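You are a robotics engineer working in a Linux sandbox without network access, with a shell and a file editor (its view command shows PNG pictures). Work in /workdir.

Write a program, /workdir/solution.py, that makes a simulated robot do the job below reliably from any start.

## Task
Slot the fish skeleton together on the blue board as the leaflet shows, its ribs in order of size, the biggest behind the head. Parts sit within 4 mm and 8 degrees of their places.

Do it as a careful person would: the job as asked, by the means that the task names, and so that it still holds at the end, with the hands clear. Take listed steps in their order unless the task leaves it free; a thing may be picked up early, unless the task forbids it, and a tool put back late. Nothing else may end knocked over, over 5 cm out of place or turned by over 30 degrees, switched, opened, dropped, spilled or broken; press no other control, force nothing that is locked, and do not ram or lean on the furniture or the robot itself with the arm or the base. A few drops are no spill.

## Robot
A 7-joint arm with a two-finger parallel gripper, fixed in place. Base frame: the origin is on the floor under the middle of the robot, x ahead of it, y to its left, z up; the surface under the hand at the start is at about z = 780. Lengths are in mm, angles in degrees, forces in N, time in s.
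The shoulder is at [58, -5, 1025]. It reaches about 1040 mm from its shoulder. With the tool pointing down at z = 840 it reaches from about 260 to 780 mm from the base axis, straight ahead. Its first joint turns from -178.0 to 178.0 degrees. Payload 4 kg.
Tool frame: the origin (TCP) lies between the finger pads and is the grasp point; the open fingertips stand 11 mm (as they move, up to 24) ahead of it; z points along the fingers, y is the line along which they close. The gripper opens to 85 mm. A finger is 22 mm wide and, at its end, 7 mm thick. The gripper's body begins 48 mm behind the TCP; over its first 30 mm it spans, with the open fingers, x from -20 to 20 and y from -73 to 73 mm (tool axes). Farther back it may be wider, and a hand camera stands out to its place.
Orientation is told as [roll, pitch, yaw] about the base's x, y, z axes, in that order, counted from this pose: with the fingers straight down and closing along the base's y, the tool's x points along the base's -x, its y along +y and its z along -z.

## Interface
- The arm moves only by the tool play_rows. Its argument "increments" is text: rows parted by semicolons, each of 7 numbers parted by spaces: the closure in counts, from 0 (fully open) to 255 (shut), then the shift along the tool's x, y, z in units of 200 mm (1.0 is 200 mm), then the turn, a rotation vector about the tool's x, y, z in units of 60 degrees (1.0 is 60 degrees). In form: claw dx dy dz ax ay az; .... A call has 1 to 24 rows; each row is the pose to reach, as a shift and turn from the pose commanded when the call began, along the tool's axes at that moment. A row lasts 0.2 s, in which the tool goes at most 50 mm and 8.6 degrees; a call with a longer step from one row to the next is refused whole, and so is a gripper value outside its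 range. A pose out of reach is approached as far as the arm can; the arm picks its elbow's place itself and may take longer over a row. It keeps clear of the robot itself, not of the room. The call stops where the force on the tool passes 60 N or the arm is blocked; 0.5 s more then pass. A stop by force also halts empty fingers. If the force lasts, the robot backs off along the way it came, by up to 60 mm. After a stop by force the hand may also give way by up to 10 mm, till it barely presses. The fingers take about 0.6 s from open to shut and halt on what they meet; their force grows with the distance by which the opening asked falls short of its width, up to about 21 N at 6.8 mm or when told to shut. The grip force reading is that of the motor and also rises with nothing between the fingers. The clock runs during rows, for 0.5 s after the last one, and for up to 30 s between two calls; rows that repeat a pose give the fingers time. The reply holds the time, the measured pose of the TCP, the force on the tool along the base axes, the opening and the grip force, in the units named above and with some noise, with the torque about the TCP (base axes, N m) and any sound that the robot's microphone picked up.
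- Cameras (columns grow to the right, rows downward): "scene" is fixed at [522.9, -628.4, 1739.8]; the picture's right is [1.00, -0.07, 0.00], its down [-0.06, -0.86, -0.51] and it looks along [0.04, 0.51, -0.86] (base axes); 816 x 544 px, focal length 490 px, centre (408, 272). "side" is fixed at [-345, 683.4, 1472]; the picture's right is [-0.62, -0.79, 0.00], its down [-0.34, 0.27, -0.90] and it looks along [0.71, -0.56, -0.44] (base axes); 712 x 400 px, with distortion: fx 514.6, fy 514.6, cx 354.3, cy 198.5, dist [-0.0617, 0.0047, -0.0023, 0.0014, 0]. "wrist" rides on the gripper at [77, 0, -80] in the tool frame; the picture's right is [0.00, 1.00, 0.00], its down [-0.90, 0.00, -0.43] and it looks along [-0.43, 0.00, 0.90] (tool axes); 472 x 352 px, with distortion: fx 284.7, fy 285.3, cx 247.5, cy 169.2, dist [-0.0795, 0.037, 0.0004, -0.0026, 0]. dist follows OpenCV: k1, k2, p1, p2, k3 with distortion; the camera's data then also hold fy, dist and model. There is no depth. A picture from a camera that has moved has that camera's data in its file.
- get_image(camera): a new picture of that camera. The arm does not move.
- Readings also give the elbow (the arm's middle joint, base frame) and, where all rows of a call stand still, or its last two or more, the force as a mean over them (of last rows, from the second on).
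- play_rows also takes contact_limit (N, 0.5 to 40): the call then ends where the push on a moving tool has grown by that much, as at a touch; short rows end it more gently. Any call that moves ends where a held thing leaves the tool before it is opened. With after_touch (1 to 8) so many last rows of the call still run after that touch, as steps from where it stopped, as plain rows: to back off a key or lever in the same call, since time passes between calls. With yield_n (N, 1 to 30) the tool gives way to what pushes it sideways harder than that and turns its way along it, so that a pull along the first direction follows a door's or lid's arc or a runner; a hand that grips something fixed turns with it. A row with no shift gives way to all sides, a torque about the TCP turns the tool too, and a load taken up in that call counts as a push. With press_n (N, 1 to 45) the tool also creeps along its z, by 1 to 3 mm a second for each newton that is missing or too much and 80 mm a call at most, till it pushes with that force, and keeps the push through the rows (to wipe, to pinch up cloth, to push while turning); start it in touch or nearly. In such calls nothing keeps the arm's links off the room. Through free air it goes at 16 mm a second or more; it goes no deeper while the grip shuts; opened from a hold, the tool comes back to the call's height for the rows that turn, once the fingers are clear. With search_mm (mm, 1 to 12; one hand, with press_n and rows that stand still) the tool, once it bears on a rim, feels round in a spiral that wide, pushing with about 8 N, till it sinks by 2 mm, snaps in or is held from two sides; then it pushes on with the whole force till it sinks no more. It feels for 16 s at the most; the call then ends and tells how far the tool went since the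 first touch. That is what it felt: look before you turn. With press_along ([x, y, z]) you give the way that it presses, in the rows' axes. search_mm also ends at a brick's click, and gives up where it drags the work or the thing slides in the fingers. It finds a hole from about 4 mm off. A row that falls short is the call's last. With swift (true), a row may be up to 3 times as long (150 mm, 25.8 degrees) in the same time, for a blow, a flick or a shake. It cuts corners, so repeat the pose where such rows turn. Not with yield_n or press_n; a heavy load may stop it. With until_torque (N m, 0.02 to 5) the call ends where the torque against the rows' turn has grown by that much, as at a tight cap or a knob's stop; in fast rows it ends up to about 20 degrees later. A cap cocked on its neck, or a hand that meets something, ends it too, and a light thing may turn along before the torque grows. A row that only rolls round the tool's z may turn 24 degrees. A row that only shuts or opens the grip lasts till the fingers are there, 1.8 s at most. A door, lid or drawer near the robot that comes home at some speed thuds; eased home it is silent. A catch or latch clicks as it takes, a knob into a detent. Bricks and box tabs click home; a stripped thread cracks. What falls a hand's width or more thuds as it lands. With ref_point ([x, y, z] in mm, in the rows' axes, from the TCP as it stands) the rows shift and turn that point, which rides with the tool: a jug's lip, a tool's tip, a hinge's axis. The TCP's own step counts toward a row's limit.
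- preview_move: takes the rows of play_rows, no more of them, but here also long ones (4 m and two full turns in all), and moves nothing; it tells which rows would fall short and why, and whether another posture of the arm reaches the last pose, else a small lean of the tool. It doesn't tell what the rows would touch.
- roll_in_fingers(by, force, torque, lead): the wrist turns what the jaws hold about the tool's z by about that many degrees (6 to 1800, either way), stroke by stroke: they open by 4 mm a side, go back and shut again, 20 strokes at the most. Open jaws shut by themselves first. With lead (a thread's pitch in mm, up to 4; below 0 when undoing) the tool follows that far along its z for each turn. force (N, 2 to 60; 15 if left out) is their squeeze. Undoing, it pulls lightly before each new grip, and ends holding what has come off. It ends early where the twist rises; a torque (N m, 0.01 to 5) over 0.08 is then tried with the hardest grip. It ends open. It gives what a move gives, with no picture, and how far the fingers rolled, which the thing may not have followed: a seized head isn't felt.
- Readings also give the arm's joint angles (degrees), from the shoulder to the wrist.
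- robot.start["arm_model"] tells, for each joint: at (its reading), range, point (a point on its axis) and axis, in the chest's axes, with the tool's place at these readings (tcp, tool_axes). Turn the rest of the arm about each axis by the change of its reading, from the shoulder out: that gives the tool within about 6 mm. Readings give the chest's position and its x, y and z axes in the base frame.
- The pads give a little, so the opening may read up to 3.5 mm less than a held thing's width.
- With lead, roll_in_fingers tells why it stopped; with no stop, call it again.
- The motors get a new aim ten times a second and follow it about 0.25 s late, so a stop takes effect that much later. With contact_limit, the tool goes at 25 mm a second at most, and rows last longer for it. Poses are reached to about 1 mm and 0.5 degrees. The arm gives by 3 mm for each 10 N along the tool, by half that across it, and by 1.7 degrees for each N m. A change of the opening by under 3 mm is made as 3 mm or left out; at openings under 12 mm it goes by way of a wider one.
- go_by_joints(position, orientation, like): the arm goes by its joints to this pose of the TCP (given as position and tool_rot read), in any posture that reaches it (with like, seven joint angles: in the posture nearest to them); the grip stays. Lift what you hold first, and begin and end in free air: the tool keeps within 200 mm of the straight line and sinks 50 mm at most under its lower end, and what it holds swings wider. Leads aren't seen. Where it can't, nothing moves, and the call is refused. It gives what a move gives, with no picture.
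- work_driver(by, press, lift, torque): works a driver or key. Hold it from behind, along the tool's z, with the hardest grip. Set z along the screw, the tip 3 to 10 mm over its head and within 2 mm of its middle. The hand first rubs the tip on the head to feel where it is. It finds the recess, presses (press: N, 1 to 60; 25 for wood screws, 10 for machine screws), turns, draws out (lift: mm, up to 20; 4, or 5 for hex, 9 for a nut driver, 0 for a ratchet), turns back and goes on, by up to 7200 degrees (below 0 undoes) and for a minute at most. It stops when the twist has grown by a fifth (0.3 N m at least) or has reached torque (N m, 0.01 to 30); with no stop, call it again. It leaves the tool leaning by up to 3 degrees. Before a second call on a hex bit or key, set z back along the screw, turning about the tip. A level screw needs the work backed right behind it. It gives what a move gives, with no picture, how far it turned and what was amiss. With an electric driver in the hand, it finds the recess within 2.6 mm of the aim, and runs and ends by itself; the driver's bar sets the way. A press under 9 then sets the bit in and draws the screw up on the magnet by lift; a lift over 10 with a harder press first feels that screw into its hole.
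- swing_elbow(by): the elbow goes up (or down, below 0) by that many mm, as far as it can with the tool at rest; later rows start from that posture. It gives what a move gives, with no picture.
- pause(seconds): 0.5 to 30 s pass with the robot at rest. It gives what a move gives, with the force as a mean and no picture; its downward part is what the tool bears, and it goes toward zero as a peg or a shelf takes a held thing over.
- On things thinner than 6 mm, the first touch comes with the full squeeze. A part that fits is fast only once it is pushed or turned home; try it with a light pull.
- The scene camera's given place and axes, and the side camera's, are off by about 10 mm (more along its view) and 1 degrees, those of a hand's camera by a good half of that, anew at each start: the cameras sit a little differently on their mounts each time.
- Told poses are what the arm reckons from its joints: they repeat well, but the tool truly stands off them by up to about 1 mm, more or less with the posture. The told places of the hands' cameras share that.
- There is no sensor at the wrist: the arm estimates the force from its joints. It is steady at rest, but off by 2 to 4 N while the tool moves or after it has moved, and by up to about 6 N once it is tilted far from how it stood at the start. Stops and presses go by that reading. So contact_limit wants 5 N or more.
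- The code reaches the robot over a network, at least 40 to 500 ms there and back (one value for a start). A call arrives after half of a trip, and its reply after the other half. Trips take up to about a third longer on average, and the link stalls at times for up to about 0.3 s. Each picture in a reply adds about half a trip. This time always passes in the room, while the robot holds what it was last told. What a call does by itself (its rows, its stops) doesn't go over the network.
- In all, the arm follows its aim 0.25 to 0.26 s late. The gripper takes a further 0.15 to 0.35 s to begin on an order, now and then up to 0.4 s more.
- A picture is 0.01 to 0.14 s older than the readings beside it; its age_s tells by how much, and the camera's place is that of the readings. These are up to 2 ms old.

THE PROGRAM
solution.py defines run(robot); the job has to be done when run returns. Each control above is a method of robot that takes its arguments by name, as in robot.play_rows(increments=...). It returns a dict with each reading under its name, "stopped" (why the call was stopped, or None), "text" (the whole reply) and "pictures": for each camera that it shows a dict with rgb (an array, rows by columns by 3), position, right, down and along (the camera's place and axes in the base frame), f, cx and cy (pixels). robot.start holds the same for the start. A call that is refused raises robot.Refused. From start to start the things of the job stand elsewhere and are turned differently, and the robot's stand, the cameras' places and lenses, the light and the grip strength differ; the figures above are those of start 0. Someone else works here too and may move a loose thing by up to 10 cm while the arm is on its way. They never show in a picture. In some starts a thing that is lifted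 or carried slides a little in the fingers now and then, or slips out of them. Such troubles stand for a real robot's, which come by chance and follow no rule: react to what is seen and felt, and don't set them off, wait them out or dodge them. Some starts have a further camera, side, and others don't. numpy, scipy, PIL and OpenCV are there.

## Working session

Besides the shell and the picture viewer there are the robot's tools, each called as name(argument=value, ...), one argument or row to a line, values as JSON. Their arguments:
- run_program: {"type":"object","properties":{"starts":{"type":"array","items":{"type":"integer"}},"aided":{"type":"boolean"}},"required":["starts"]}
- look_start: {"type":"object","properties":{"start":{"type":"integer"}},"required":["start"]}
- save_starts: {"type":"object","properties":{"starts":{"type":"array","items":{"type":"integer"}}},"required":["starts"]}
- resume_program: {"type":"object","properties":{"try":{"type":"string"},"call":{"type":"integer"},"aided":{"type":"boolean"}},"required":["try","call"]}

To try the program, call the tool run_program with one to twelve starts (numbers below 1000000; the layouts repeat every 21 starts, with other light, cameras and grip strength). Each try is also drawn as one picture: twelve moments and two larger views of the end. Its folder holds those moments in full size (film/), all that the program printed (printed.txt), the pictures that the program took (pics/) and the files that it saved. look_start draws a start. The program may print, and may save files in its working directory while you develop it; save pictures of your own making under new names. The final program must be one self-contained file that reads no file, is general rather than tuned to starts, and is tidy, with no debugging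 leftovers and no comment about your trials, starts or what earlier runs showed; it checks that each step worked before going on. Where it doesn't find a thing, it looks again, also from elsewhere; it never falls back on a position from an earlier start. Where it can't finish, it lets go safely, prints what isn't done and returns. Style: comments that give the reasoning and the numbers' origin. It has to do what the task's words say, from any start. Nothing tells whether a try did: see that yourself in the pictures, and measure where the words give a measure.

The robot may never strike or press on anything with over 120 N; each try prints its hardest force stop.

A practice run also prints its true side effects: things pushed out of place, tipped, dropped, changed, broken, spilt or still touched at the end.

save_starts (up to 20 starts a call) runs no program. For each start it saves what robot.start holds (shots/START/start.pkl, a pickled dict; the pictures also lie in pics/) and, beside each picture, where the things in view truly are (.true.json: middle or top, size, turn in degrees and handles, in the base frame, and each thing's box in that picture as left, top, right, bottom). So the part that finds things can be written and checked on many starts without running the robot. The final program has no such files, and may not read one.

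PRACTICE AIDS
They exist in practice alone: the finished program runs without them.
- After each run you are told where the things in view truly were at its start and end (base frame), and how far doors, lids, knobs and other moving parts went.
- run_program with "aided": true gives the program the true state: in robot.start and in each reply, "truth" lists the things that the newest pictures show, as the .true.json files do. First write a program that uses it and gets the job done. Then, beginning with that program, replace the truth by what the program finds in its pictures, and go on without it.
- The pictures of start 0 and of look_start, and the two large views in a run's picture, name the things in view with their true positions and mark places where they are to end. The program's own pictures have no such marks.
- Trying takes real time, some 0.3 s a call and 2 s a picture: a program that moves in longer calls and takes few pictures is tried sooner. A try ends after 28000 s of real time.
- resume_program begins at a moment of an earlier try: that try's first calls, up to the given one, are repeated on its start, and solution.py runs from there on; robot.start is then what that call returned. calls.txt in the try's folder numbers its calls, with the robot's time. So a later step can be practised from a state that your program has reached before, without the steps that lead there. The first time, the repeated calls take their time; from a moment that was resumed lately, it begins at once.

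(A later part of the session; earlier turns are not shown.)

```bash
cd /workdir; cat src/58_plan.py; cat dev/wrap.py
```

```text
# ---------------------------------------------------------------- choosing grips

BACK = 36.0     # the fingers come in and leave along their length over this distance
ROOM = 3.0      # the least gap between the hand and other things


class Grip:
    """A way to hold a part: the tool's pose in the part's frame and the width between the pads.

    `pivot` is the pads' middle for a grip by the faces, and None for one by the edges.
    `on_bed` tells that the fingertips go down to what the part lies on.
    """

    def __init__(self, tool, width, cost, pivot=None, on_bed=False):
        self.tool, self.width, self.cost, self.pivot, self.on_bed = tool, width, cost, pivot, on_bed
        self.by_faces = pivot is not None
        self.opening = width + 10


def face_grip(point, along, beyond, cost):
    """The grips whose pads meet at a point of the part and go `beyond` it, leaning within its plane."""
    return [Grip(pose(point, (0, along, 0)) @ flat(yaw=flip) @ DOWN @ pose((0, 0, beyond - TIP)), PLY, cost, point)
            for flip in (0, 180)]


@lru_cache(maxsize=None)
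def face_grips(plate, loose):
    """Grips by the faces: at the top with any lean, and for a fallen part anywhere and from any side."""
    height = plate.high[1]
    # A deep grip outlasts a slide, but on a rib the fingertips stay 2.5 mm over the backbone's bar,
    # and the linkages over its neighbour.
    half = min(14, (height / 2 - BAR - 2.5) / 2)
    x, z, beyond = {SPINE: (RIB_X[3] + 13.5, SPINE_Z, 16), PROP: (0, 74, 15), WEED: (0, 57, 15)}.get(
        plate, (0, height - half, half))
    grips = [grip for along in range(-50, 51, 2)
             for grip in face_grip((x, 0, z), along, beyond, abs(along) / (3 if plate is SPINE else 6))]
    if loose:
        itself = Obstacles([Part("", plate, None, np.eye(4))])
        points, _ = plate.grid(14)
        # Further from its middle, the part's weight would turn it between the pads.
        arm = length(points - plate.middle)
        usable = (plate.beside(points[:, [0, 2]]) < -3) & (arm < (30 if plate is SPINE else 60))
        grips += [grip for point, cost in zip(points[usable], 10 + arm[usable] / 10) for along in range(0, 360, 15)
                  for grip in face_grip(point, along, 8, cost)
                  if itself.gap(hand_bodies(grip.tool, PLY)[4:], 12) >= 12]
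    return grips


def fingertips(lean, opening):
    """The tool's pose, leaning about y, whose fingertips stand on the origin with most of their overlap there."""
    turned = pose(turn=(0, lean, 0)) @ DOWN
    corner = apply(turned, (PAD * np.sign(lean), 0, tip_at(opening)))
    slope = np.tan(np.radians(abs(lean)))
    # The middle of a finger's cross-section 4 mm over its lowest corner.
    middle = np.sign(lean) * (4 * slope - min(4 / slope, 2 * PAD * np.cos(np.arctan(slope)))) / 2 if lean else 0
    return pose(-corner - [middle, 0, 0]) @ turned


def edge_holds(plate):
    """Where two edges are parallel or nearly so: (middle, width, turn of the fingers, cost), best first."""
    if plate is SPINE:
        return [((x, 0, SPINE_Z), 2 * BAR, 0, abs(x + 12) / 20) for x in RIB_X[[3, 2, 4]] + 13.5]
    heights = {PROP: (76, 12), WEED: (50, 10)}.get(plate, plate.high[1] * np.array([0.5, 0.62, 0.38]))
    return [((0, 0, z), 2 * plate.border[np.abs(plate.border[:, 2] - z) < 7, 0].max(), 90, 2.0 * (k > 0))
            for k, z in enumerate(heights)]


@lru_cache(maxsize=None)
def edge_grips(plate, loose):
    """Grips by the edges where the fingers have room to pass the part; they may lean across it without twisting it."""
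    holds = [] if plate is SPINE else edge_holds(plate)[:3 if loose else 1]
    itself = Obstacles([Part("", plate, None, np.eye(4))])
    grips = []
    for point, width, _, cost in holds:
        for lean in range(-180, 180, 10) if loose else range(-30, 31):
            for beyond, yaw in product((12, 4), (90, -90)):
                tool = pose(point, (lean, 0, 0)) @ flat(yaw=yaw) @ DOWN @ pose((0, 0, beyond - tip_at(width)))
                if itself.gap(hand_bodies(tool, width + 10)[2:], ROOM) >= ROOM:
                    grips.append(Grip(tool, width, cost + min(abs(lean), 40) / 20 + (12 - beyond) / 2))
    return grips


@lru_cache(maxsize=None)
def bed_grips(plate):
    """Grips by the edges of a part that lies on a face, with the fingertips 0.8 mm over its bed.

    Those that lean towards the part's top let the hand stand it up by leaning the other way.
    """
    grips = []
    for point, width, yaw, cost in edge_holds(plate):
        for side in (1, -1):
            # The frame in which the part lies flat with that side up; the fingers close along y.
            bed = pose(point, (-90 * side, 0, 0)) @ flat(z=0.8 - PLY / 2, yaw=yaw)
            grips += [Grip(bed @ fingertips(lean, width) @ flat(yaw=flip), width, cost + abs(lean) / 20, on_bed=True)
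                      for lean in (0, 25, -25, 42, -42, 52, -52) for flip in (0, 180)]
    return grips


class Obstacles:
    """The table, the bases and some parts, for telling how near other bodies come to them."""

    def __init__(self, parts, bases=()):
        self.bases = bases
        points = [np.zeros((0, 3))] + [apply(thing.place, thing.plate.border) for thing in [*parts, *bases]]
        for part in parts:
            inner, outside = part.plate.grid(7)
            points.append(apply(part.place, inner[outside == 0]))
        self.points = np.vstack(points)

    def gap(self, bodies, enough=8.0):
        """The least distance to any of the bodies, if it is under `enough`."""
        def nearest(plate, place, points):
            points = apply(inverse(place @ plate.frame), points)
            near = ((points > plate.low - enough) & (points < plate.high + enough)).all(1)
            return plate.distance(points[near]).min() if near.any() else enough

        for plate, place in bodies:
            border = apply(place, plate.border)
            near = ((self.points > border.min(0) - enough) & (self.points < border.max(0) + enough)).all(1)
            enough = min(enough, nearest(plate, place, self.points[near]))
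            low = border[border[:, 2] < BASE_Z + enough]
            if len(low) and self.bases:
                enough = min(enough, low[:, 2].min() - TABLE_Z, *(nearest(b.plate, b.place, low) for b in self.bases))
        return enough

    def room(self, tools, opening):
        """The hand's least gap in the poses. The pads may come within 0.4 mm, as they must at a table."""
        room = 8.0
        for tool in tools:
            hand = hand_bodies(tool, opening)
            room = self.gap(hand[2:], min(room, self.gap(hand[:2], room) + ROOM - 0.4))
            if room < ROOM:
                break
        return room

    def cover(self, plate, place):
        """Whether something is right over a part, so that it can't be lifted."""
        back = inverse(place @ plate.frame)
        points, up = apply(back, self.points), back[:3, 2]
        if abs(up[2]) < 0.2:
            return False
        height = points[:, 2] / up[2]
        under = (points - height[:, None] * up)[height > 6 + 5 / abs(up[2])]
        # 2 mm of doubt, or the backbone would seem to cover a rib that sits astride it.
        return (plate.beside(under[plate.inside(under)]) < -2).sum() > 3


def way_in(tool):
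    """Poses of the hand as it comes down from above and then in along its fingers, last first."""
    return ([tool @ pose((0, 0, -back)) for back in np.linspace(0, BACK, 4)]
            + [raised(tool @ pose((0, 0, -BACK)), height) for height in (25, 55, 90, 130)])


def way_up(tool):
    return [raised(tool, height) for height in (0, 15, 35, 60, 90, 130)]


class Planner:
    """Chooses how to take a part and where to bring it, given the scene as it is now.

    A part goes to its seat if one grip can do that; else to a spare slot, where it can be taken
    anew from above; else to a free spot of the table, turned so that it can be stood up.
    Costs count in degrees of lean, roughly.
    """

    SPARE, TABLE_SPOT = 30.0, 60.0

    def __init__(self, scene, part, due, random=None):
        self.scene, self.arm, self.part, self.due = scene, scene.arm, part, due
        self.random = random        # shuffles the costs, so that what has failed isn't just repeated
        others = scene.standing_parts(but=part)
        self.obstacles = Obstacles(others, scene.bases)
        self.in_the_way = Obstacles([other for other in others if not scene.is_placed(other)
                                     or other.plate is part.plate])

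    def jitter(self):
        return 0.0 if self.random is None else self.random.uniform(0, 4)

    def seats(self):
        """Where the part may go: (cost, base, seat, how deep it slides in)."""
        scene, part = self.scene, self.part
        seats, depth = scene.final_seats(part)
        options = [(length(apply(scene.board.place, seat[:3, 3]) - part.middle) / 100, scene.board, seat, depth)
                   for seat in seats if self.due]
        if part.base in scene.bases:
            return options
        if part.plate is SPINE:
            # With its other face up it can only be brought in the wrong way round, to be turned then.
            return options + [(self.SPARE, scene.board, flat(yaw=180) @ seats[0], depth)] * self.due
        for base in scene.blocks + [scene.strip]:
            for slot in base.slots:
                top = base.place @ slot @ pose((0, 0, part.plate.high[1])) @ DOWN
                far = max(self.arm.overreach(raised(top, SLOT_DEPTH)), 0)
                options += [(self.SPARE + far / 3, base, slot @ flat(yaw=flip), SLOT_DEPTH) for flip in (0, 180)]
        return options

    def target(self, grip, held, limit=np.inf):
        """The cheapest seat for the part when the tool has the pose `held` on it, or None."""
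        options = []
        for cost, base, seat, depth in self.seats():
            tool = base.place @ seat @ held
            cost += max(self.arm.strain(tool), self.arm.strain(raised(tool, depth + 14))) / 100
            # A camera that hangs low under a leaning hand sees little of where the part goes.
            cost += max(-tool[2, 0], 0) * 10 * grip.by_faces + self.jitter()
            if cost < limit and (tool[2, 2] < -0.55 or self.part.plate is SPINE):
                options.append((cost, base, seat, depth))
        best = None
        for cost, base, seat, depth in sorted(options, key=lambda option: option[0]):
            place = base.place @ seat
            if cost < limit and self.in_the_way.gap([(self.part.plate, m) for m in way_up(place)[:3]]) > 2:
                room = min(self.obstacles.room(way_in(place @ held), self.release(grip)),
                           self.obstacles.room(way_up(place @ held), grip.width))
                if room >= ROOM and cost + 6 - min(room, 6) < limit:
                    limit = cost + 6 - min(room, 6)
                    best = limit, base, seat, depth
        return best

    @staticmethod
    def release(grip):
        """The opening that lets go: a rib's neighbour leaves the fingers no more than 13.5 mm."""
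        return 13.5 if grip.by_faces else grip.opening

    def cross_lean(self, grip):
        """The least lean across the part with which the arm gets to a grip: (degrees, tool's pose)."""
        for across in sorted(np.arange(-16, 16.1, 0.5), key=abs) if grip.by_faces else [0]:
            tool = self.part.place @ turned_about(grip.pivot if across else UP, (across, 0, 0)) @ grip.tool
            if max(self.arm.strain(tool), self.arm.strain(raised(tool, SLOT_DEPTH))) < np.inf:
                return across, tool
        return None, None

    def pick(self):
        """The best grip: (grip, lean across the part, opening on the way in), or None."""
        part, options = self.part, []
        loose = part.base is self.scene.table
        if loose and self.obstacles.cover(part.plate, part.place):
            return None
        grips = face_grips(part.plate, loose) + edge_grips(part.plate, loose) + bed_grips(part.plate) * loose
        for grip in (grip for grip in grips if (part.place @ grip.tool)[2, 2] < -0.4):
            across, tool = self.cross_lean(grip)
            if across is not None and tool[2, 2] < -0.5:
                # Beyond a slot's play of 2.6 degrees the part jams and tilts its base as it is
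                # lifted. The empty strip doesn't mind, but a block tips its ribs out.
                jam = max(abs(across) - 2.5, 0) * (20 if part.base in self.scene.blocks else 0.5)
                cost = grip.cost + abs(across) + jam + self.arm.strain(tool) / 100 + 10 * (not grip.by_faces) + 6 * grip.on_bed
                options.append((cost + 4 * (1 + tool[2, 2]) + self.jitter(), grip, across, tool))
        best, limit = None, np.inf
        for cost, grip, across, tool in sorted(options, key=lambda option: option[0]):
            if cost >= limit:
                break
            opening = grip.opening + 30 * np.tan(np.radians(abs(across)))
            room = self.obstacles.room(way_in(tool), opening + 3 * loose)
            if room >= ROOM:
                room = min(room, self.obstacles.room([tool] + way_up(self.swung(grip, across, tool))[1:], grip.width))
            if room >= ROOM:
                cost += 2 * max(6 - room, 0)
                target = self.target(grip, grip.tool, limit - cost)
                cost += target[0] if target else self.TABLE_SPOT if loose else np.inf
                if cost < limit:
                    best, limit = (grip, across, opening), cost
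                    why = cost, room, target and target[1].name  #dev
        if best:
            note("grip", part.name, "faces" if best[0].by_faces else "edges", best[0].tool[:3, 2], best[0].tool[:3, 0], best[1], why)
        return best

    def swung(self, grip, across, tool):
        """Where the tool should go as the part leaves its slot: taken aslant, it swings about its foot."""
        if not across:
            return tool
        foot = apply(self.part.place, turned_about(grip.pivot, (across, 0, 0))[:3, 3])
        return flat(*0.7 * (self.part.place[:3, 3] - foot)[:2]) @ tool

    def free_spot(self, grip, held):
        """The tool's pose that lays the held part flat on free table, if it can so that it can be stood up."""
        scene, arm, plate = self.scene, self.arm, self.part.plate
        # The face that the hand is on comes up.
        side = 1 if held[1, 2] < 0 else -1
        lying = pose(turn=(90 * side, 0, 0)) @ pose(-plate.middle)
        # The hand can lean by 48 degrees at the table; the part falls through the rest as it is let go.
        lean = heading_and_lean(lying @ held)[1]
        tilt = pose(turn=lean * min(48 / max(length(lean), 1) - 1, 0)) @ lying
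        tilt = raised(tilt, -apply(tilt, plate.border)[:, 2].min())
        onward = [again for again in sorted(bed_grips(plate), key=lambda again: again.cost)
                  if (lying @ again.tool)[2, 2] < 0 and self.target(again, again.tool)]
        spots = np.mgrid[-300:800:20, -800:800:20, TABLE_Z:TABLE_Z + 1].reshape(3, -1).T
        spots = spots[(length(spots[:, :2] - arm.shoulder[:2]) < 700) & (scene.table.plate.beside(spots) < -60)]
        spots = sorted((spot for spot in spots if self.obstacles.gap([(BEDDING, flat(*spot))], 4) >= 4),
                       key=lambda spot: length(spot - arm.tool[:3, 3]) + 20 * self.jitter())

        def is_free(at):
            place = at @ lying
            return (scene.table.plate.beside(apply(place, plate.border[::8])).max() < -20
                    and self.obstacles.gap([(plate, raised(place, 25))], 21) > 20
                    and self.obstacles.gap([(plate, raised(place, 12))], 9) > 8.9)

        def can_hold(tool, opening, limit):
            return (max(arm.strain(tool), arm.strain(raised(tool, 25))) < limit
                    and self.obstacles.room(way_in(raised(tool, 3)), opening) > 4)

        for choices in (onward[:4], None):
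            for spot, yaw in product(spots, sorted(range(0, 360, 15), key=lambda _: self.jitter())):
                at = flat(*spot, yaw)
                # The next grip gets some margin, as the part never lands just where it should.
                if (arm.strain(at @ tilt @ held) < 150 and is_free(at) and can_hold(at @ tilt @ held, grip.opening, 150)
                        and (choices is None or any(can_hold(raised(at @ lying @ again.tool, PLY / 2),
                                                             again.opening + 10, 130) for again in choices))):
                    return at @ tilt @ held
        raise Trouble("there is no free spot on the table for the %s" % self.part.name)

    def lies_free(self, place):
        """Whether the part could be taken by its edges, once it has sunk flat under this pose."""
        plate = self.part.plate
        level = self.scene.lying(plate, place)
        if self.obstacles.cover(plate, level) or self.obstacles.gap([(plate, raised(level, 6))], 6) < 5.5:
            return False
        tools = [(grip, level @ grip.tool) for grip in bed_grips(plate) if grip.cost < 0.1]
        return any(tool[2, 2] < -0.9 and self.arm.strain(raised(tool, SLOT_DEPTH)) < np.inf
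                   and self.obstacles.room(way_in(raised(tool, 4)), grip.opening + 14) > 6 for grip, tool in tools)

    def drag(self):
        """How to slide a part that can't be taken into the open: (pose of the shut fingers on it, shift)."""
        plate, place = self.part.plate, self.part.place
        inner, outside = plate.grid(12)
        # Pressed higher up than a base's edge, the part would push over what it leans on.
        points = apply(place, inner)
        low = points[:, 2] - self.scene.floor(points) < BASE_HEIGHT + PLY
        inner = inner[(outside == 0) & low & (abs(place[2, 1]) > 0.6)]
        touches = []
        for point in inner[np.argsort(length(inner - plate.middle))][:12]:
            on_top = apply(place, point) + UP * PLY / 2 / abs(place[2, 1])
            for lean in (0, 25, -25, 45, -45, 58, -58):
                for yaw in range(0, 360, 30):
                    tool = flat(*on_top, yaw) @ fingertips(lean, 0)
                    cost = length(point - plate.middle) / 3 + abs(lean) / 5 + self.arm.strain(tool) / 100
                    if cost < np.inf:
                        touches.append((cost + self.jitter(), tool))
        touches = (tool for _, tool in sorted(touches, key=lambda touch: touch[0])
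                   if self.obstacles.room(way_in(tool), 0) > 4)
        # Where the part gets free, sliding in each direction for as long as nothing is in its way.
        start, shifts = self.obstacles.gap([(plate, raised(place, 4))], 2), []
        for yaw in range(0, 360, 20):
            for distance in range(15, 241, 15):
                shift = flat(*apply(flat(yaw=yaw), (distance, 0, 0)))
                if (self.obstacles.gap([(plate, raised(shift @ place, 4))], 2) < min(start, 2) * 0.7
                        or not self.scene.table.plate.inside(apply(shift @ place, plate.border)).all()):
                    break
                if self.lies_free(shift @ place):
                    shifts.append((distance + 10 * self.jitter(), shift[:3, 3] * (1 + 10 / distance)))
                    break
        for tool in islice(touches, 25):
            for _, shift in sorted(shifts, key=lambda each: each[0]):
                way = [pose(shift * share) @ tool for share in np.linspace(0, 1, 8)]
                if self.arm.strain(way[-1]) < np.inf and self.obstacles.room(way + way_in(way[-1]), 0) >= ROOM:
                    note("drag", self.part.name, tool[:3, 3], tool[:3, 2], shift, len(shifts))
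                    return tool, shift
        note("no drag", len(shifts))
        return None


BEDDING = Plate([box(0, 0, 70, 70)], 20, OTHER, OTHER, flat(z=15))     # the least that a lying part needs

import sys; sys.path.insert(0,'/workdir')
import numpy as np, time, pickle, types
from scipy.spatial.transform import Rotation
np.set_printoptions(precision=2,suppress=True,linewidth=200)
fish=types.ModuleType('fish'); src=open('/workdir/fish.py').read(); exec(compile(src,'/workdir/fish.py','exec'),fish.__dict__); sys.modules['fish']=fish
STD=('position','tool_rot','wrist_force','moment','width','gripper_force','joint','elbow','chest','time_s','truth')
import json,os
JOBS=[]; _init=fish.Job.__init__
def _keep(self,robot): _init(self,robot); JOBS.append(self)
fish.Job.__init__=_keep
PLAN=json.load(open('/workdir/dev/inject.json')).get(os.getcwd().split('start')[-1],[])
import state
_pinit=fish.Planner.__init__
def _planner(self,scene,part,due,random=None):
    if part.base is scene.table or scene.held: state.dump(scene,'state_%d.pkl'%fish.SPY.n,scene.parts.index(part))
    _pinit(self,scene,part,due,random)
fish.Planner.__init__=_planner
def is_held(t):
    h=JOBS[-1].scene.held if JOBS else None
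    return h is not None and h.name.split()[0] in t['name'] and ('rib' not in t['name'] or max(t['size'])==h.plate.high[1])
class Spy:
    def __init__(s,r): s._r=r; s.start=r.start; s.Refused=r.Refused; s.n=0; s.t=0; s.log=[(0,'start',{},r.start)]; s.last=r.start; s.things={}
    def watch(s,o):
        R=Rotation.from_euler('xyz',s.last['tool_rot'],degrees=True).as_matrix()@np.diag([-1.,1,-1]); p=np.array(s.last['position'])
        for t in o.get('truth') or []:
            if 'centre' not in t: continue
            key=(t['name'],tuple(sorted(t['size']))) if t['name']=='fish rib' else (t['name'],)
            c=np.array(t['centre']); old=s.things.setdefault(key,[]); loc=R.T@(c-p)
            now=dict(c=c,yaw=t.get('yaw') or 0,tilt=t.get('tilt') or 0,loc=loc,held=s.last['width']<70 and np.linalg.norm(loc)<100 and abs(loc[1])<4.5 and abs(loc[0])<55 and is_held(t) and min(t['size'])<7 and bool(JOBS and JOBS[-1].arm.holding))
            limit=2 if t['name'] in ('forked prop','plywood seaweed','slotted block') else 1
            d=lambda i:min(np.linalg.norm(old[i]['c']-c),np.linalg.norm(old[i]['loc']-loc)+5 if old[i]['held'] else 1e9)
            k=min(range(len(old)),key=d,default=None)
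            if k is None or (d(k)>150 and len(old)<limit):
                old.append(now)
                if 'rib' not in t['name'] and 'prop' not in t['name'] and 'weed' not in t['name']: print('   TRUTH',t['name'],c,t.get('yaw'))
                continue
            w=old[k]; name=t['name']+(' %d'%max(t['size']) if 'rib' in t['name'] else '')
            if now['held'] and w['held']:
                if np.linalg.norm(w['loc']-loc)>2.4: print('   [%d] TRUTH IN HAND'%s.n,name,w['loc'],'->',loc,'yaw',now['yaw'],'tilt',now['tilt']); old[k]=now
                else: w['c'],w['yaw'],w['tilt']=c,now['yaw'],now['tilt']
            elif now['held']: old[k]=now; print('   [%d] TRUTH HELD'%s.n,name,loc,'at',c,'yaw',now['yaw'],'tilt',now['tilt'])
            elif w['held']: old[k]=now; print('   [%d] TRUTH LEFT'%s.n,name,'at',c,'yaw',now['yaw'],'tilt',now['tilt'],t.get('foot_top_z'))
            elif np.linalg.norm(w['c']-c)>1.8 or (now['tilt']<60 and abs((w['yaw']-now['yaw']+90)%180-90)>1.5) or abs(w['tilt']-now['tilt'])>1.5:
                print('   [%d] TRUTH MOVED'%s.n,name,w['c'],w['yaw'],'->',c,now['yaw'],'tilt',now['tilt']); old[k]=now
    def inject(s,kw):
        job=JOBS[-1] if JOBS else None
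        for item in list(PLAN):
            if item[0]=='move' and job and s.n>=item[1] and kw['increments'].count(';')>=8 and 'contact_limit' not in kw and 'press_n' not in kw:
                b=job.scene.bases[item[2]]; b.place=fish.flat(item[3],item[4])@b.place@fish.flat(yaw=item[5]); PLAN.remove(item); print('   [%d] INJECTED'%(s.n+1),item)
        if not job or not PLAN or job.scene.held is None or not job.arm.holding: return False
        rows=kw['increments'].split('; ')
        for item in PLAN:
            name,kind,frac=item[:3]
            if job.scene.held.name!=name or len(rows)<8 or 'press_n' in kw: continue
            last=np.array(rows[-1].split(),float)
            R=job.arm.aim[:3,:3]; d=R@last[1:4]*200
            if (kind=='travel' and np.hypot(*d[:2])>90) or (kind=='down' and 'contact_limit' in kw and d[2]<-40):
                k=min(int(frac*len(rows)),len(rows)-1); rows=(rows+[rows[-1]]*3)[:k+3][:24]
                claw=job.arm.claw_for(job.arm.width+8)
                kw['increments']='; '.join(rows[:k]+['%d '%claw+r.split(' ',1)[1] for r in rows[k:]]); kw.pop('contact_limit',None)
                PLAN.remove(item); print('   [%d] INJECTED'%(s.n+1),item); return True
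        return False
    def __getattr__(s,k):
        f=getattr(s._r,k)
        def g(**kw):
            hit=k=='play_rows' and s.inject(kw)
            o=f(**kw)
            if hit: o=dict(o,stopped='the held thing left the tool (injected)')
            s.n+=1; s.t=o.get('time_s',s.t)
            if 'position' in o: s.last=o
            s.log.append((s.n,k,kw,o))
            s.watch(o)
            if k!='get_image':
                extra=[l[:200] for l in o.get('text','').split('\n') if l.strip() and not l.startswith(STD)]
                if extra and not (len(extra)==1 and extra[0].startswith('mean force')): print('   [%d] TEXT'%s.n,extra,flush=True)
            return o
        return g
def fmt(x):
    if isinstance(x,(float,np.floating)): return '%.2f'%x
    if isinstance(x,(tuple,list)): return '('+', '.join(fmt(v) for v in x)+')'
    return str(x)
def run(robot,main=None):
    global print
    out=open('notes.txt','w')
    import builtins
    print=lambda *a,**k: builtins.print(*a,file=out,flush=True)
    spy=Spy(robot); t0=time.time(); print('plan',PLAN,os.getcwd())
    fish.note=lambda *a: print('[%d %.0fs]'%(spy.n,spy.t),*[fmt(x) for x in a],flush=True)
    fish.SPY=spy
    try: (main or fish.run)(spy)
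    except SystemExit: pass
    except Exception as e:
        import traceback; print(traceback.format_exc()); builtins.print('CRASH',repr(e))
    finally:
        pickle.dump(spy.log,open('log.pkl','wb')); print('real time %.0f s, cpu %.0f s'%(time.time()-t0,time.process_time()))
```

```bash
cd /workdir; ls runs | tail -12; for r in runs/020_*; do echo $r; wc -l $r/notes.txt; done; grep -nE "PART|TROUBLE|INJECT|FOUND|lay down|drag |NOT DONE|real time" runs/020_start46/notes.txt | cut -c1-170 | head -120
```

```text
017_start19
017_start9
018_start30
018_start33
019_start0
019_start2
019_start33
019_start9
020_start43
020_start46
020_start50
020_start54
runs/020_start43
1184 runs/020_start43/notes.txt
runs/020_start46
842 runs/020_start46/notes.txt
runs/020_start50
121 runs/020_start50/notes.txt
runs/020_start54
344 runs/020_start54/notes.txt
16:[39 86s] PART prop
21:   [47] INJECTED ['prop', 'travel', 0.77]
24:[47 104s] TROUBLE it slipped out of the fingers
37:[68 136s] FOUND prop [575.01  92.71 803.82] [574.03  86.62 801.28] [-0.1  -0.99  0.02] [0.01 0.02 1.  ] 1.00 (1.00, 1.00, 1.00, 0.97, 1.00, 1.00)
81:[120 241s] PART prop
93:[139 276s] PART seaweed
123:[175 346s] PART seaweed
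151:[212 418s] PART backbone
165:[233 457s] PART rib 1
177:[252 491s] PART rib 2
182:   [260] INJECTED ['rib 2', 'travel', 0.27]
186:[260 506s] TROUBLE it slipped out of the fingers
203:[292 568s] FOUND rib 2 [ 740.49 -258.79  796.64] [ 739.87 -260.51  793.97] [-0.67  0.74  0.02] [-0.31 -0.3   0.9 ] 1.00 (1.00, 0.59, 0.33, 0.19, 0.99, 0.96)
204:[292 568s] no drag 0
205:[292 568s] PART rib 3
217:[311 608s] PART rib 4
229:[330 644s] PART rib 5
241:[349 680s] PART rib 6
253:[368 717s] PART rib 7
265:[387 752s] PART rib 8
271:   [398] INJECTED ['rib 8', 'down', 0.59]
273:[398 776s] TROUBLE it slipped out of the fingers
290:[417 811s] FOUND rib 8 [686.95 -49.56 790.63] [691.83 -50.15 782.39] [ 1.   -0.04  0.  ] [-0. -0.  1.] 1.00 (1.00, 1.00, 1.00, 1.00, 1.00, 1.00)
296:[426 836s] lay down [459.99 -20.51 802.8 ] [-0.02 -0.01 -1.  ]
301:[445 878s] FOUND rib 8 [459.49 -20.69 790.6 ] [459.54 -20.28 782.32] [-0.5  -0.86 -0.01] [ 0.01  0.   -1.  ] 1.00 (1.00, 1.00, 1.00, 1.00, 1.00)
340:[490 970s] TROUBLE the rib 8 didn't go home
373:[527 1036s] TROUBLE the rib 8 didn't go home
374:[528 1038s] lay down [ 499.   -348.74  805.3 ] [ 0.15  0.67 -0.73]
378:[546 1085s] FOUND rib 8 [ 500.82 -341.31  791.24] [ 500.71 -340.88  782.38] [-0.26 -0.97 -0.01] [ 0.01  0.01 -1.  ] 1.00 (1.00, 1.00, 1.00, 1.00, 1.00, 1.00)
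384:[556 1114s] lay down [ 495.83 -364.44  804.8 ] [ 0.18 -0.64 -0.74]
387:[576 1167s] FOUND rib 8 [ 499.97 -381.99  789.07] [ 500.11 -381.06  782.16] [-0.26  0.97 -0.01] [-0.01  0.    1.  ] 1.00 (1.00, 1.00, 1.00, 1.00)
394:[586 1195s] lay down [ 497.91 -367.35  804.03] [ 0.19  0.68 -0.71]
399:[606 1248s] FOUND rib 8 [ 499.38 -360.3   790.81] [ 499.79 -360.03  782.15] [-0.26 -0.97 -0.01] [-0.01 -0.    1.  ] 1.00 (1.00, 1.00, 1.00, 1.00, 1.00, 1.00)
406:[616 1274s] lay down [ 500.13 -351.6   803.65] [-0.01 -0.7  -0.71]
410:[634 1320s] FOUND rib 8 [ 500.05 -361.49  790.02] [ 500.28 -360.95  782.06] [ 0.  1. -0.] [-0.01  0.    1.  ] 1.00 (1.00, 1.00, 1.00, 1.00, 1.00, 1.00)
417:[644 1349s] lay down [ 480.14 -332.28  803.67] [-0.01 -0.71 -0.71]
420:[660 1386s] FOUND rib 8 [ 479.09 -340.65  790.  ] [ 479.35 -341.01  781.96] [-0.    1.   -0.01] [ 0.01 -0.01 -1.  ] 1.00 (1.00, 1.00, 1.00, 1.00, 1.00)
426:[669 1410s] lay down [ 478.13 -346.97  804.4 ] [ 0.18  0.65 -0.74]
429:[686 1455s] FOUND rib 8 [ 479.66 -341.45  790.67] [ 479.71 -340.98  782.17] [-0.26 -0.97 -0.  ] [ 0.01 -0.   -1.  ] 1.00 (1.00, 1.00, 1.00, 1.00, 1.00, 1.00)
435:[695 1480s] lay down [ 462.32 -379.7   803.86] [ 0.7  -0.02 -0.72]
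438:[712 1523s] FOUND rib 8 [ 480.72 -380.04  789.16] [ 480.94 -380.13  782.22] [-1.  0. -0.] [ 0. -0. -1.] 1.00 (1.00, 1.00, 1.00, 1.00, 1.00)
444:[721 1554s] TROUBLE the fingers didn't get the rib 8
446:[738 1588s] FOUND rib 8 [ 453.84 -465.32  790.48] [ 453.86 -467.37  782.32] [-0.97 -0.25 -0.  ] [-0.  0. -1.] 1.00 (1.00, 1.00, 1.00, 1.00, 1.00, 1.00)
484:[784 1684s] TROUBLE the rib 8 didn't go home
516:[822 1757s] TROUBLE the rib 8 didn't go home
517:[822 1757s] PART rib 9
550:[859 1823s] TROUBLE the rib 8 didn't go home
582:[897 1896s] TROUBLE the rib 8 didn't go home
583:[898 1897s] lay down [ 498.59 -371.1   805.44] [ 0.02 -0.73 -0.68]
591:[913 1942s] lay down [416.47 401.48 833.81] [ 0.51 -0.54 -0.67]
596:[933 2002s] FOUND rib 8 [ 497.94 -380.14  789.83] [ 498.3  -380.04  782.1 ] [ 0.  1. -0.] [ 0.01 -0.   -1.  ] 1.00 (1.00, 1.00, 1.00, 1.00, 1.00, 0.61, 0.63, 0.59, 0.
597:[943 2026s] FOUND rib 9 [436.51 385.   791.07] [436.23 384.66 782.67] [-0.71  0.7  -0.01] [ 0.01 -0.01 -1.  ] 1.00 (1.00, 1.00, 1.00, 1.00, 1.00, 1.00)
602:[952 2049s] lay down [427.39 375.74 804.6 ] [-0.58  0.33 -0.74]
605:[969 2091s] FOUND rib 9 [421.44 377.57 790.56] [420.15 377.95 782.4 ] [ 0.87 -0.5  -0.01] [-0.    0.01 -1.  ] 1.00 (1.00, 1.00, 1.00, 1.00, 1.00, 1.00)
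613:[979 2121s] lay down [415.35 426.45 804.4 ] [ 0.44 -0.54 -0.72]
617:[997 2169s] FOUND rib 9 [420.33 417.71 790.58] [419.96 418.05 782.33] [-0.7   0.71 -0.  ] [ 0. -0. -1.] 1.00 (1.00, 1.00, 1.00, 1.00, 1.00, 1.00)
623:[1006 2192s] lay down [413.63 403.68 805.  ] [ 0.58 -0.34 -0.74]
626:[1023 2234s] FOUND rib 9 [419.71 398.88 790.45] [419.14 399.24 782.55] [-0.86  0.51 -0.02] [ 0.02 -0.   -1.  ] 1.00 (1.00, 1.00, 1.00, 1.00, 1.00, 1.00)
633:[1033 2264s] lay down [406.2  393.54 804.98] [-0.52  0.53 -0.67]
637:[1052 2315s] FOUND rib 9 [400.58 398.09 790.45] [400.04 397.85 782.32] [ 0.71 -0.71 -0.01] [ 0.   -0.01  1.  ] 1.00 (1.00, 1.00, 1.00, 1.00)
643:[1062 2345s] lay down [418.1  412.89 804.9 ] [ 0.18  0.65 -0.74]
646:[1078 2384s] FOUND rib 9 [420.28 418.91 788.15] [420.08 419.13 782.  ] [-0.25 -0.97 -0.01] [-0.   -0.01  1.  ] 1.00 (1.00, 1.00, 1.00, 1.00, 1.00, 1.00)
652:[1088 2416s] lay down [425.18 434.82 804.8 ] [-0.47  0.47 -0.74]
655:[1104 2454s] FOUND rib 9 [419.32 439.97 790.41] [418.84 440.22 782.52] [ 0.7  -0.71 -0.01] [ 0.   -0.01  1.  ] 1.00 (1.00, 1.00, 1.00, 1.00, 1.00, 1.00)
662:[1113 2479s] lay down [406.18 415.35 804.61] [-0.58  0.39 -0.71]
665:[1130 2521s] FOUND rib 9 [399.53 419.87 790.89] [398.9  419.92 782.76] [ 0.86 -0.51 -0.01] [ 0.01 -0.01  1.  ] 1.00 (1.00, 1.00, 0.98, 1.00, 1.00, 1.00)
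672:[1139 2547s] lay down [456.43 415.37 806.1 ] [-0.71  0.21 -0.67]
675:[1156 2591s] FOUND rib 9 [441.82 418.88 790.12] [440.67 419.01 782.28] [ 0.97 -0.26 -0.  ] [ 0.  0. -1.] 1.00 (1.00, 1.00, 1.00, 1.00, 1.00, 1.00)
682:[1165 2616s] lay down [413.32 445.01 804.06] [ 0.58 -0.39 -0.71]
686:[1183 2662s] FOUND rib 9 [420.7  438.74 790.19] [420.22 438.71 782.4 ] [-0.87  0.5  -0.01] [-0.01 -0.    1.  ] 1.00 (1.00, 1.00, 1.00, 1.00, 1.00, 1.00)
692:[1192 2686s] lay down [383.7  433.59 804.9 ] [-0.34  0.58 -0.74]
707:[1201 2718s] PART prop
708:[1201 2718s] PART prop
709:[1201 2718s] PART seaweed
710:[1201 2718s] PART seaweed
711:[1201 2718s] PART backbone
712:[1201 2718s] PART rib 1
713:[1201 2718s] PART rib 2
714:[1201 2718s] drag rib 2 [ 739.98 -244.42  827.29] [-0. -0. -1.] [ 9.55 54.16  0.  ] 4
736:[1226 2776s] FOUND rib 2 [ 745.52 -206.07  847.92] [ 747.56 -209.53  800.53] [-0.67  0.75 -0.  ] [ 0. -0. -1.] 0.89 (0.86, 0.53, 0.40, 0.36, 0.86, 0.89, 0.17, 0.27, 0
737:[1237 2803s] FOUND rib 9 [377.68 433.14 883.91] [379.73 437.97 782.23] [ 0.49 -0.87 -0.01] [-0.   -0.01  1.  ] 1.00 (1.00, 0.35, 0.35, 0.43, 1.00)
768:[1285 2911s] PART rib 3
769:[1285 2911s] PART rib 4
770:[1285 2911s] PART rib 5
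771:[1285 2911s] PART rib 6
772:[1285 2911s] PART rib 7
773:[1285 2911s] PART rib 8
799:[1330 3014s] PART rib 9
841:[1377 3112s] NOT DONE ()
842:real time 3946 s, cpu 225 s
```

```bash
cd /workdir; sed -n '290,373p' runs/020_start46/notes.txt | cut -c1-190; sed -n '773,800p' runs/020_start46/notes.txt | cut -c1-190
```

```text
[417 811s] FOUND rib 8 [686.95 -49.56 790.63] [691.83 -50.15 782.39] [ 1.   -0.04  0.  ] [-0. -0.  1.] 1.00 (1.00, 1.00, 1.00, 1.00, 1.00, 1.00)
[417 811s] grip rib 8 edges [ 0. -1. -0.] [ 0. -0.  1.] 0 (83.82, 3.40, None)
[422 831s] bed True False -2
[424 834s] gripped 36.80 37.00 (0.80, -1.40, 3.70)
   [425] TRUTH HELD fish rib 77 [-1.52  0.55 19.8 ] at [691. -51. 783.] yaw 152.0 tilt 90
[425 834s] in hand [-0.49  0.98 -0.24] [0. 0. 0.] [ 0.8  -0.76 -0.1 ] 0.72
[426 836s] lay down [459.99 -20.51 802.8 ] [-0.02 -0.01 -1.  ]
   [429] TEXT ['out of reach, approached as far as the arm can: row 1']
   [432] TEXT ["stopped in row 15: the force on the tool changed by as much as was asked; the commanded pose now lies on the row's line, as far along as the tool got"]
   [433] TRUTH LEFT fish rib 77 at [460. -19. 783.] yaw -108.0 tilt 90 [780.0, 786.0]
   [444] TEXT ['out of reach, approached as far as the arm can: row 1']
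[445 878s] FOUND rib 8 [459.49 -20.69 790.6 ] [459.54 -20.28 782.32] [-0.5  -0.86 -0.01] [ 0.01  0.   -1.  ] 1.00 (1.00, 1.00, 1.00, 1.00, 1.00)
[445 878s] grip rib 8 edges [ 0.    0.74 -0.67] [ 0.   -0.67 -0.74] 0 (57.31, 3.40, block of 4 ribs)
   [450] TEXT ["stopped in row 8: the force on the tool changed by as much as was asked; the commanded pose now lies on the row's line, as far along as the tool got"]
[450 897s] bed True True 0.20
[452 900s] gripped 36.80 37.00 (1.80, -1.40, -1.40)
   [453] TRUTH HELD fish rib 77 [-8.82  0.22 21.94] at [460. -19. 783.] yaw 148.0 tilt 90
[453 900s] in hand [-0.62  0.95 -0.14] [0. 0. 0.] [-0.01 -3.38 -0.07] 0.62
[456 907s] in hand [-0.62  0.95 -0.14] [2.03 0.29 0.48] [4.59 3.29 3.78] 0.67
[459 915s] in hand [-0.62  0.95 -0.14] [-0.72 -1.    1.2 ] [-6.06 -1.94 -5.48] 0.70
   [461] TEXT ["stopped in row 17: the force on the tool changed by as much as was asked; the commanded pose now lies on the row's line, as far along as the tool got"]
[461 920s] entered 0.00 12.39 (-2.00, -0.10, 0.50) True
   [463] TEXT ["stopped in row 17: the force on the tool changed by as much as was asked; the commanded pose now lies on the row's line, as far along as the tool got"]
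[463 926s] gauged -0.41
   [465] TEXT ["stopped in row 7: the force on the tool changed by as much as was asked; the commanded pose now lies on the row's line, as far along as the tool got"]
[465 929s] entered 0 12.90 (-2.00, 0.10, 1.70) True
   [467] TEXT ["stopped in row 7: the force on the tool changed by as much as was asked; the commanded pose now lies on the row's line, as far along as the tool got"]
[467 932s] entered 0.70 12.70 (-1.00, -1.00, -0.20) True
   [469] TEXT ["stopped in row 7: the force on the tool changed by as much as was asked; the commanded pose now lies on the row's line, as far along as the tool got"]
[469 936s] entered -0.70 12.80 (-1.80, 0.30, -0.30) True
   [471] TEXT ["stopped in row 8: the force on the tool changed by as much as was asked; the commanded pose now lies on the row's line, as far along as the tool got"]
[471 939s] entered 1.40 11.90 (-2.30, -0.40, 0.10) True
   [473] TEXT ["stopped in row 8: the force on the tool changed by as much as was asked; the commanded pose now lies on the row's line, as far along as the tool got"]
[473 942s] entered -1.40 12.90 (-2.60, -0.10, -0.80) True
   [475] TEXT ["stopped in row 8: the force on the tool changed by as much as was asked; the commanded pose now lies on the row's line, as far along as the tool got"]
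[475 946s] entered 0.30 12.80 (-1.10, 0.70, 0.40) True
   [477] TEXT ["stopped in row 8: the force on the tool changed by as much as was asked; the commanded pose now lies on the row's line, as far along as the tool got"]
[477 949s] entered -0.30 12.50 (-2.00, 0.00, 1.00) True
   [479] TEXT ["stopped in row 7: the force on the tool changed by as much as was asked; the commanded pose now lies on the row's line, as far along as the tool got"]
[479 952s] entered 2.10 12.10 (-3.10, 0.10, -0.60) True
   [481] TEXT ["stopped in row 8: the force on the tool changed by as much as was asked; the commanded pose now lies on the row's line, as far along as the tool got"]
[481 956s] entered -2.10 12.80 (-1.60, -0.10, 1.20) True
   [483] TEXT ["stopped in row 6: the force on the tool changed by as much as was asked; the commanded pose now lies on the row's line, as far along as the tool got"]
[483 959s] entered 2.80 13.00 (-2.30, 0.20, -0.10) True
   [485] TEXT ["stopped in row 8: the force on the tool changed by as much as was asked; the commanded pose now lies on the row's line, as far along as the tool got"]
[485 962s] entered -2.80 13.10 (-1.80, -0.30, 1.00) True
   [487] TEXT ["stopped in row 6: the force on the tool changed by as much as was asked; the commanded pose now lies on the row's line, as far along as the tool got"]
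[487 965s] entered 3.50 12.80 (-2.00, 0.60, 1.10) True
   [489] TEXT ["stopped in row 7: the force on the tool changed by as much as was asked; the commanded pose now lies on the row's line, as far along as the tool got"]
[489 968s] entered -3.50 13.10 (-1.70, 0.20, 0.40) True
[490 970s] TROUBLE the rib 8 didn't go home
[493 973s] in hand [-0.62  0.95 -0.14] [ 0.61 -0.25 -0.8 ] [0.2  1.27 0.43] 0.65
[496 981s] in hand [-0.62  0.95 -0.14] [-0.92  0.31  0.69] [-0.32 -0.68 -0.35] 0.65
   [498] TEXT ["stopped in row 18: the force on the tool changed by as much as was asked; the commanded pose now lies on the row's line, as far along as the tool got"]
[498 986s] entered 0.00 13.03 (-1.80, -1.30, 0.80) True
   [500] TEXT ["stopped in row 16: the force on the tool changed by as much as was asked; the commanded pose now lies on the row's line, as far along as the tool got"]
[500 992s] gauged 0.13
   [502] TEXT ["stopped in row 7: the force on the tool changed by as much as was asked; the commanded pose now lies on the row's line, as far along as the tool got"]
[502 995s] entered 0 12.70 (-2.10, 0.30, 0.20) True
   [504] TEXT ["stopped in row 8: the force on the tool changed by as much as was asked; the commanded pose now lies on the row's line, as far along as the tool got"]
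[504 998s] entered 0.70 12.00 (-2.40, 0.10, 0.60) True
   [506] TEXT ["stopped in row 7: the force on the tool changed by as much as was asked; the commanded pose now lies on the row's line, as far along as the tool got"]
[506 1002s] entered -0.70 12.90 (-2.60, 0.40, 1.80) True
   [508] TEXT ["stopped in row 8: the force on the tool changed by as much as was asked; the commanded pose now lies on the row's line, as far along as the tool got"]
[508 1005s] entered 1.40 11.80 (-1.70, -0.50, 0.50) True
   [510] TEXT ["stopped in row 8: the force on the tool changed by as much as was asked; the commanded pose now lies on the row's line, as far along as the tool got"]
[510 1008s] entered -1.40 12.70 (-1.90, 0.10, 0.60) True
   [512] TEXT ["stopped in row 8: the force on the tool changed by as much as was asked; the commanded pose now lies on the row's line, as far along as the tool got"]
[512 1012s] entered 0.30 11.70 (-2.10, -0.60, 0.80) True
   [514] TEXT ["stopped in row 8: the force on the tool changed by as much as was asked; the commanded pose now lies on the row's line, as far along as the tool got"]
[514 1015s] entered -0.30 12.70 (-2.50, -0.90, -0.50) True
   [516] TEXT ["stopped in row 8: the force on the tool changed by as much as was asked; the commanded pose now lies on the row's line, as far along as the tool got"]
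[516 1018s] entered 2.10 11.80 (-2.30, 0.30, -0.60) True
   [518] TEXT ["stopped in row 8: the force on the tool changed by as much as was asked; the commanded pose now lies on the row's line, as far along as the tool got"]
[518 1022s] entered -2.10 12.60 (-1.30, -0.50, 1.00) True
   [520] TEXT ["stopped in row 8: the force on the tool changed by as much as was asked; the commanded pose now lies on the row's line, as far along as the tool got"]
[520 1025s] entered 2.80 13.00 (-1.50, 0.00, 0.50) True
   [522] TEXT ["stopped in row 8: the force on the tool changed by as much as was asked; the commanded pose now lies on the row's line, as far along as the tool got"]
[522 1028s] entered -2.80 13.00 (-1.90, -0.80, 0.30) True
   [524] TEXT ["stopped in row 8: the force on the tool changed by as much as was asked; the commanded pose now lies on the row's line, as far along as the tool got"]
[524 1032s] entered 3.50 13.00 (-2.50, 0.70, 0.50) True
   [526] TEXT ["stopped in row 8: the force on the tool changed by as much as was asked; the commanded pose now lies on the row's line, as far along as the tool got"]
[526 1035s] entered -3.50 12.90 (-1.90, -0.60, 1.20) True
[527 1036s] TROUBLE the rib 8 didn't go home
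[1285 2911s] PART rib 8
[1285 2911s] grip rib 8 edges [ 0.    0.74 -0.67] [0.   0.67 0.74] 0 (55.95, 3.40, block of 4 ribs)
   [1291] TEXT ["stopped in row 9: the force on the tool changed by as much as was asked; the commanded pose now lies on the row's line, as far along as the tool got"]
[1291 2933s] bed True True 0.10
[1293 2935s] gripped 36.80 37.00 (-1.20, 1.10, 0.70)
   [1294] TRUTH HELD fish rib 77 [ 9.81 -0.81 20.91] at [ 497. -380.  783.] yaw -112.0 tilt 90
[1298 2946s] follow block of 4 ribs [-1.64  0.59] 0.12 1.00
[1301 2954s] follow block of 4 ribs [ 0.1  -0.21] -0.02 1.00
[1303 2959s] entered 0.00 6.86 (-2.10, -0.20, 1.00) False
[1304 2961s] pushed -0.04 (-3.00, 0.90, 4.70) False
   [1305] TRUTH LEFT fish rib 77 at [ 678. -323.  824.] yaw 93.0 tilt 1 [785.0, 862.0]
   [1306] TRUTH MOVED fish rib 77 [ 678. -323.  824.] 93.0 -> [ 678. -321.  824.] 93.0 tilt 1
[1308 2968s] follow block of 4 ribs [ 1.4  -0.04] 0.16 0.88
[1308 2968s] seen rib 8 0.32 2.44 0.74
[1308 2968s] grip rib 8 faces [ 0.03 -0.   -1.  ] [1.   0.   0.03] 0.00 (7.74, 8.00, board)
[1311 2976s] follow block of 4 ribs [-0.22 -0.43] 0.08 0.84
[1315 2985s] gripped 6.00 6.00 (0.00, -0.40, -0.30)
   [1316] TRUTH HELD fish rib 77 [-1.9  -0.5  40.06] at [ 678. -323.  848.] yaw 93.0 tilt 0
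   [1319] TEXT ['out of reach, approached as far as the arm can: row 1']
[1320 2997s] follow board [-0.28  0.1 ] 0.07 0.78
[1323 3001s] follow board [0.21 0.11] -0.01 0.75
[1325 3005s] entered 0.00 46.37 (-0.90, -0.20, 0.70) False
[1326 3008s] pushed -0.23 (0.10, 0.00, 4.70) False
   [1327] TRUTH LEFT fish rib 77 at [581. -85. 878.] yaw -90.0 tilt 0 [839.0, 916.0]
[1330 3014s] follow board [ 0.19 -0.49] -0.12 0.90
[1330 3014s] seen rib 8 1.01 0.67 0.88
[1330 3014s] PART rib 9
[1330 3014s] grip rib 9 edges [ 0.   -0.74 -0.67] [ 0.   -0.67  0.74] 0 (55.95, 3.40, block of 4 ribs)
```

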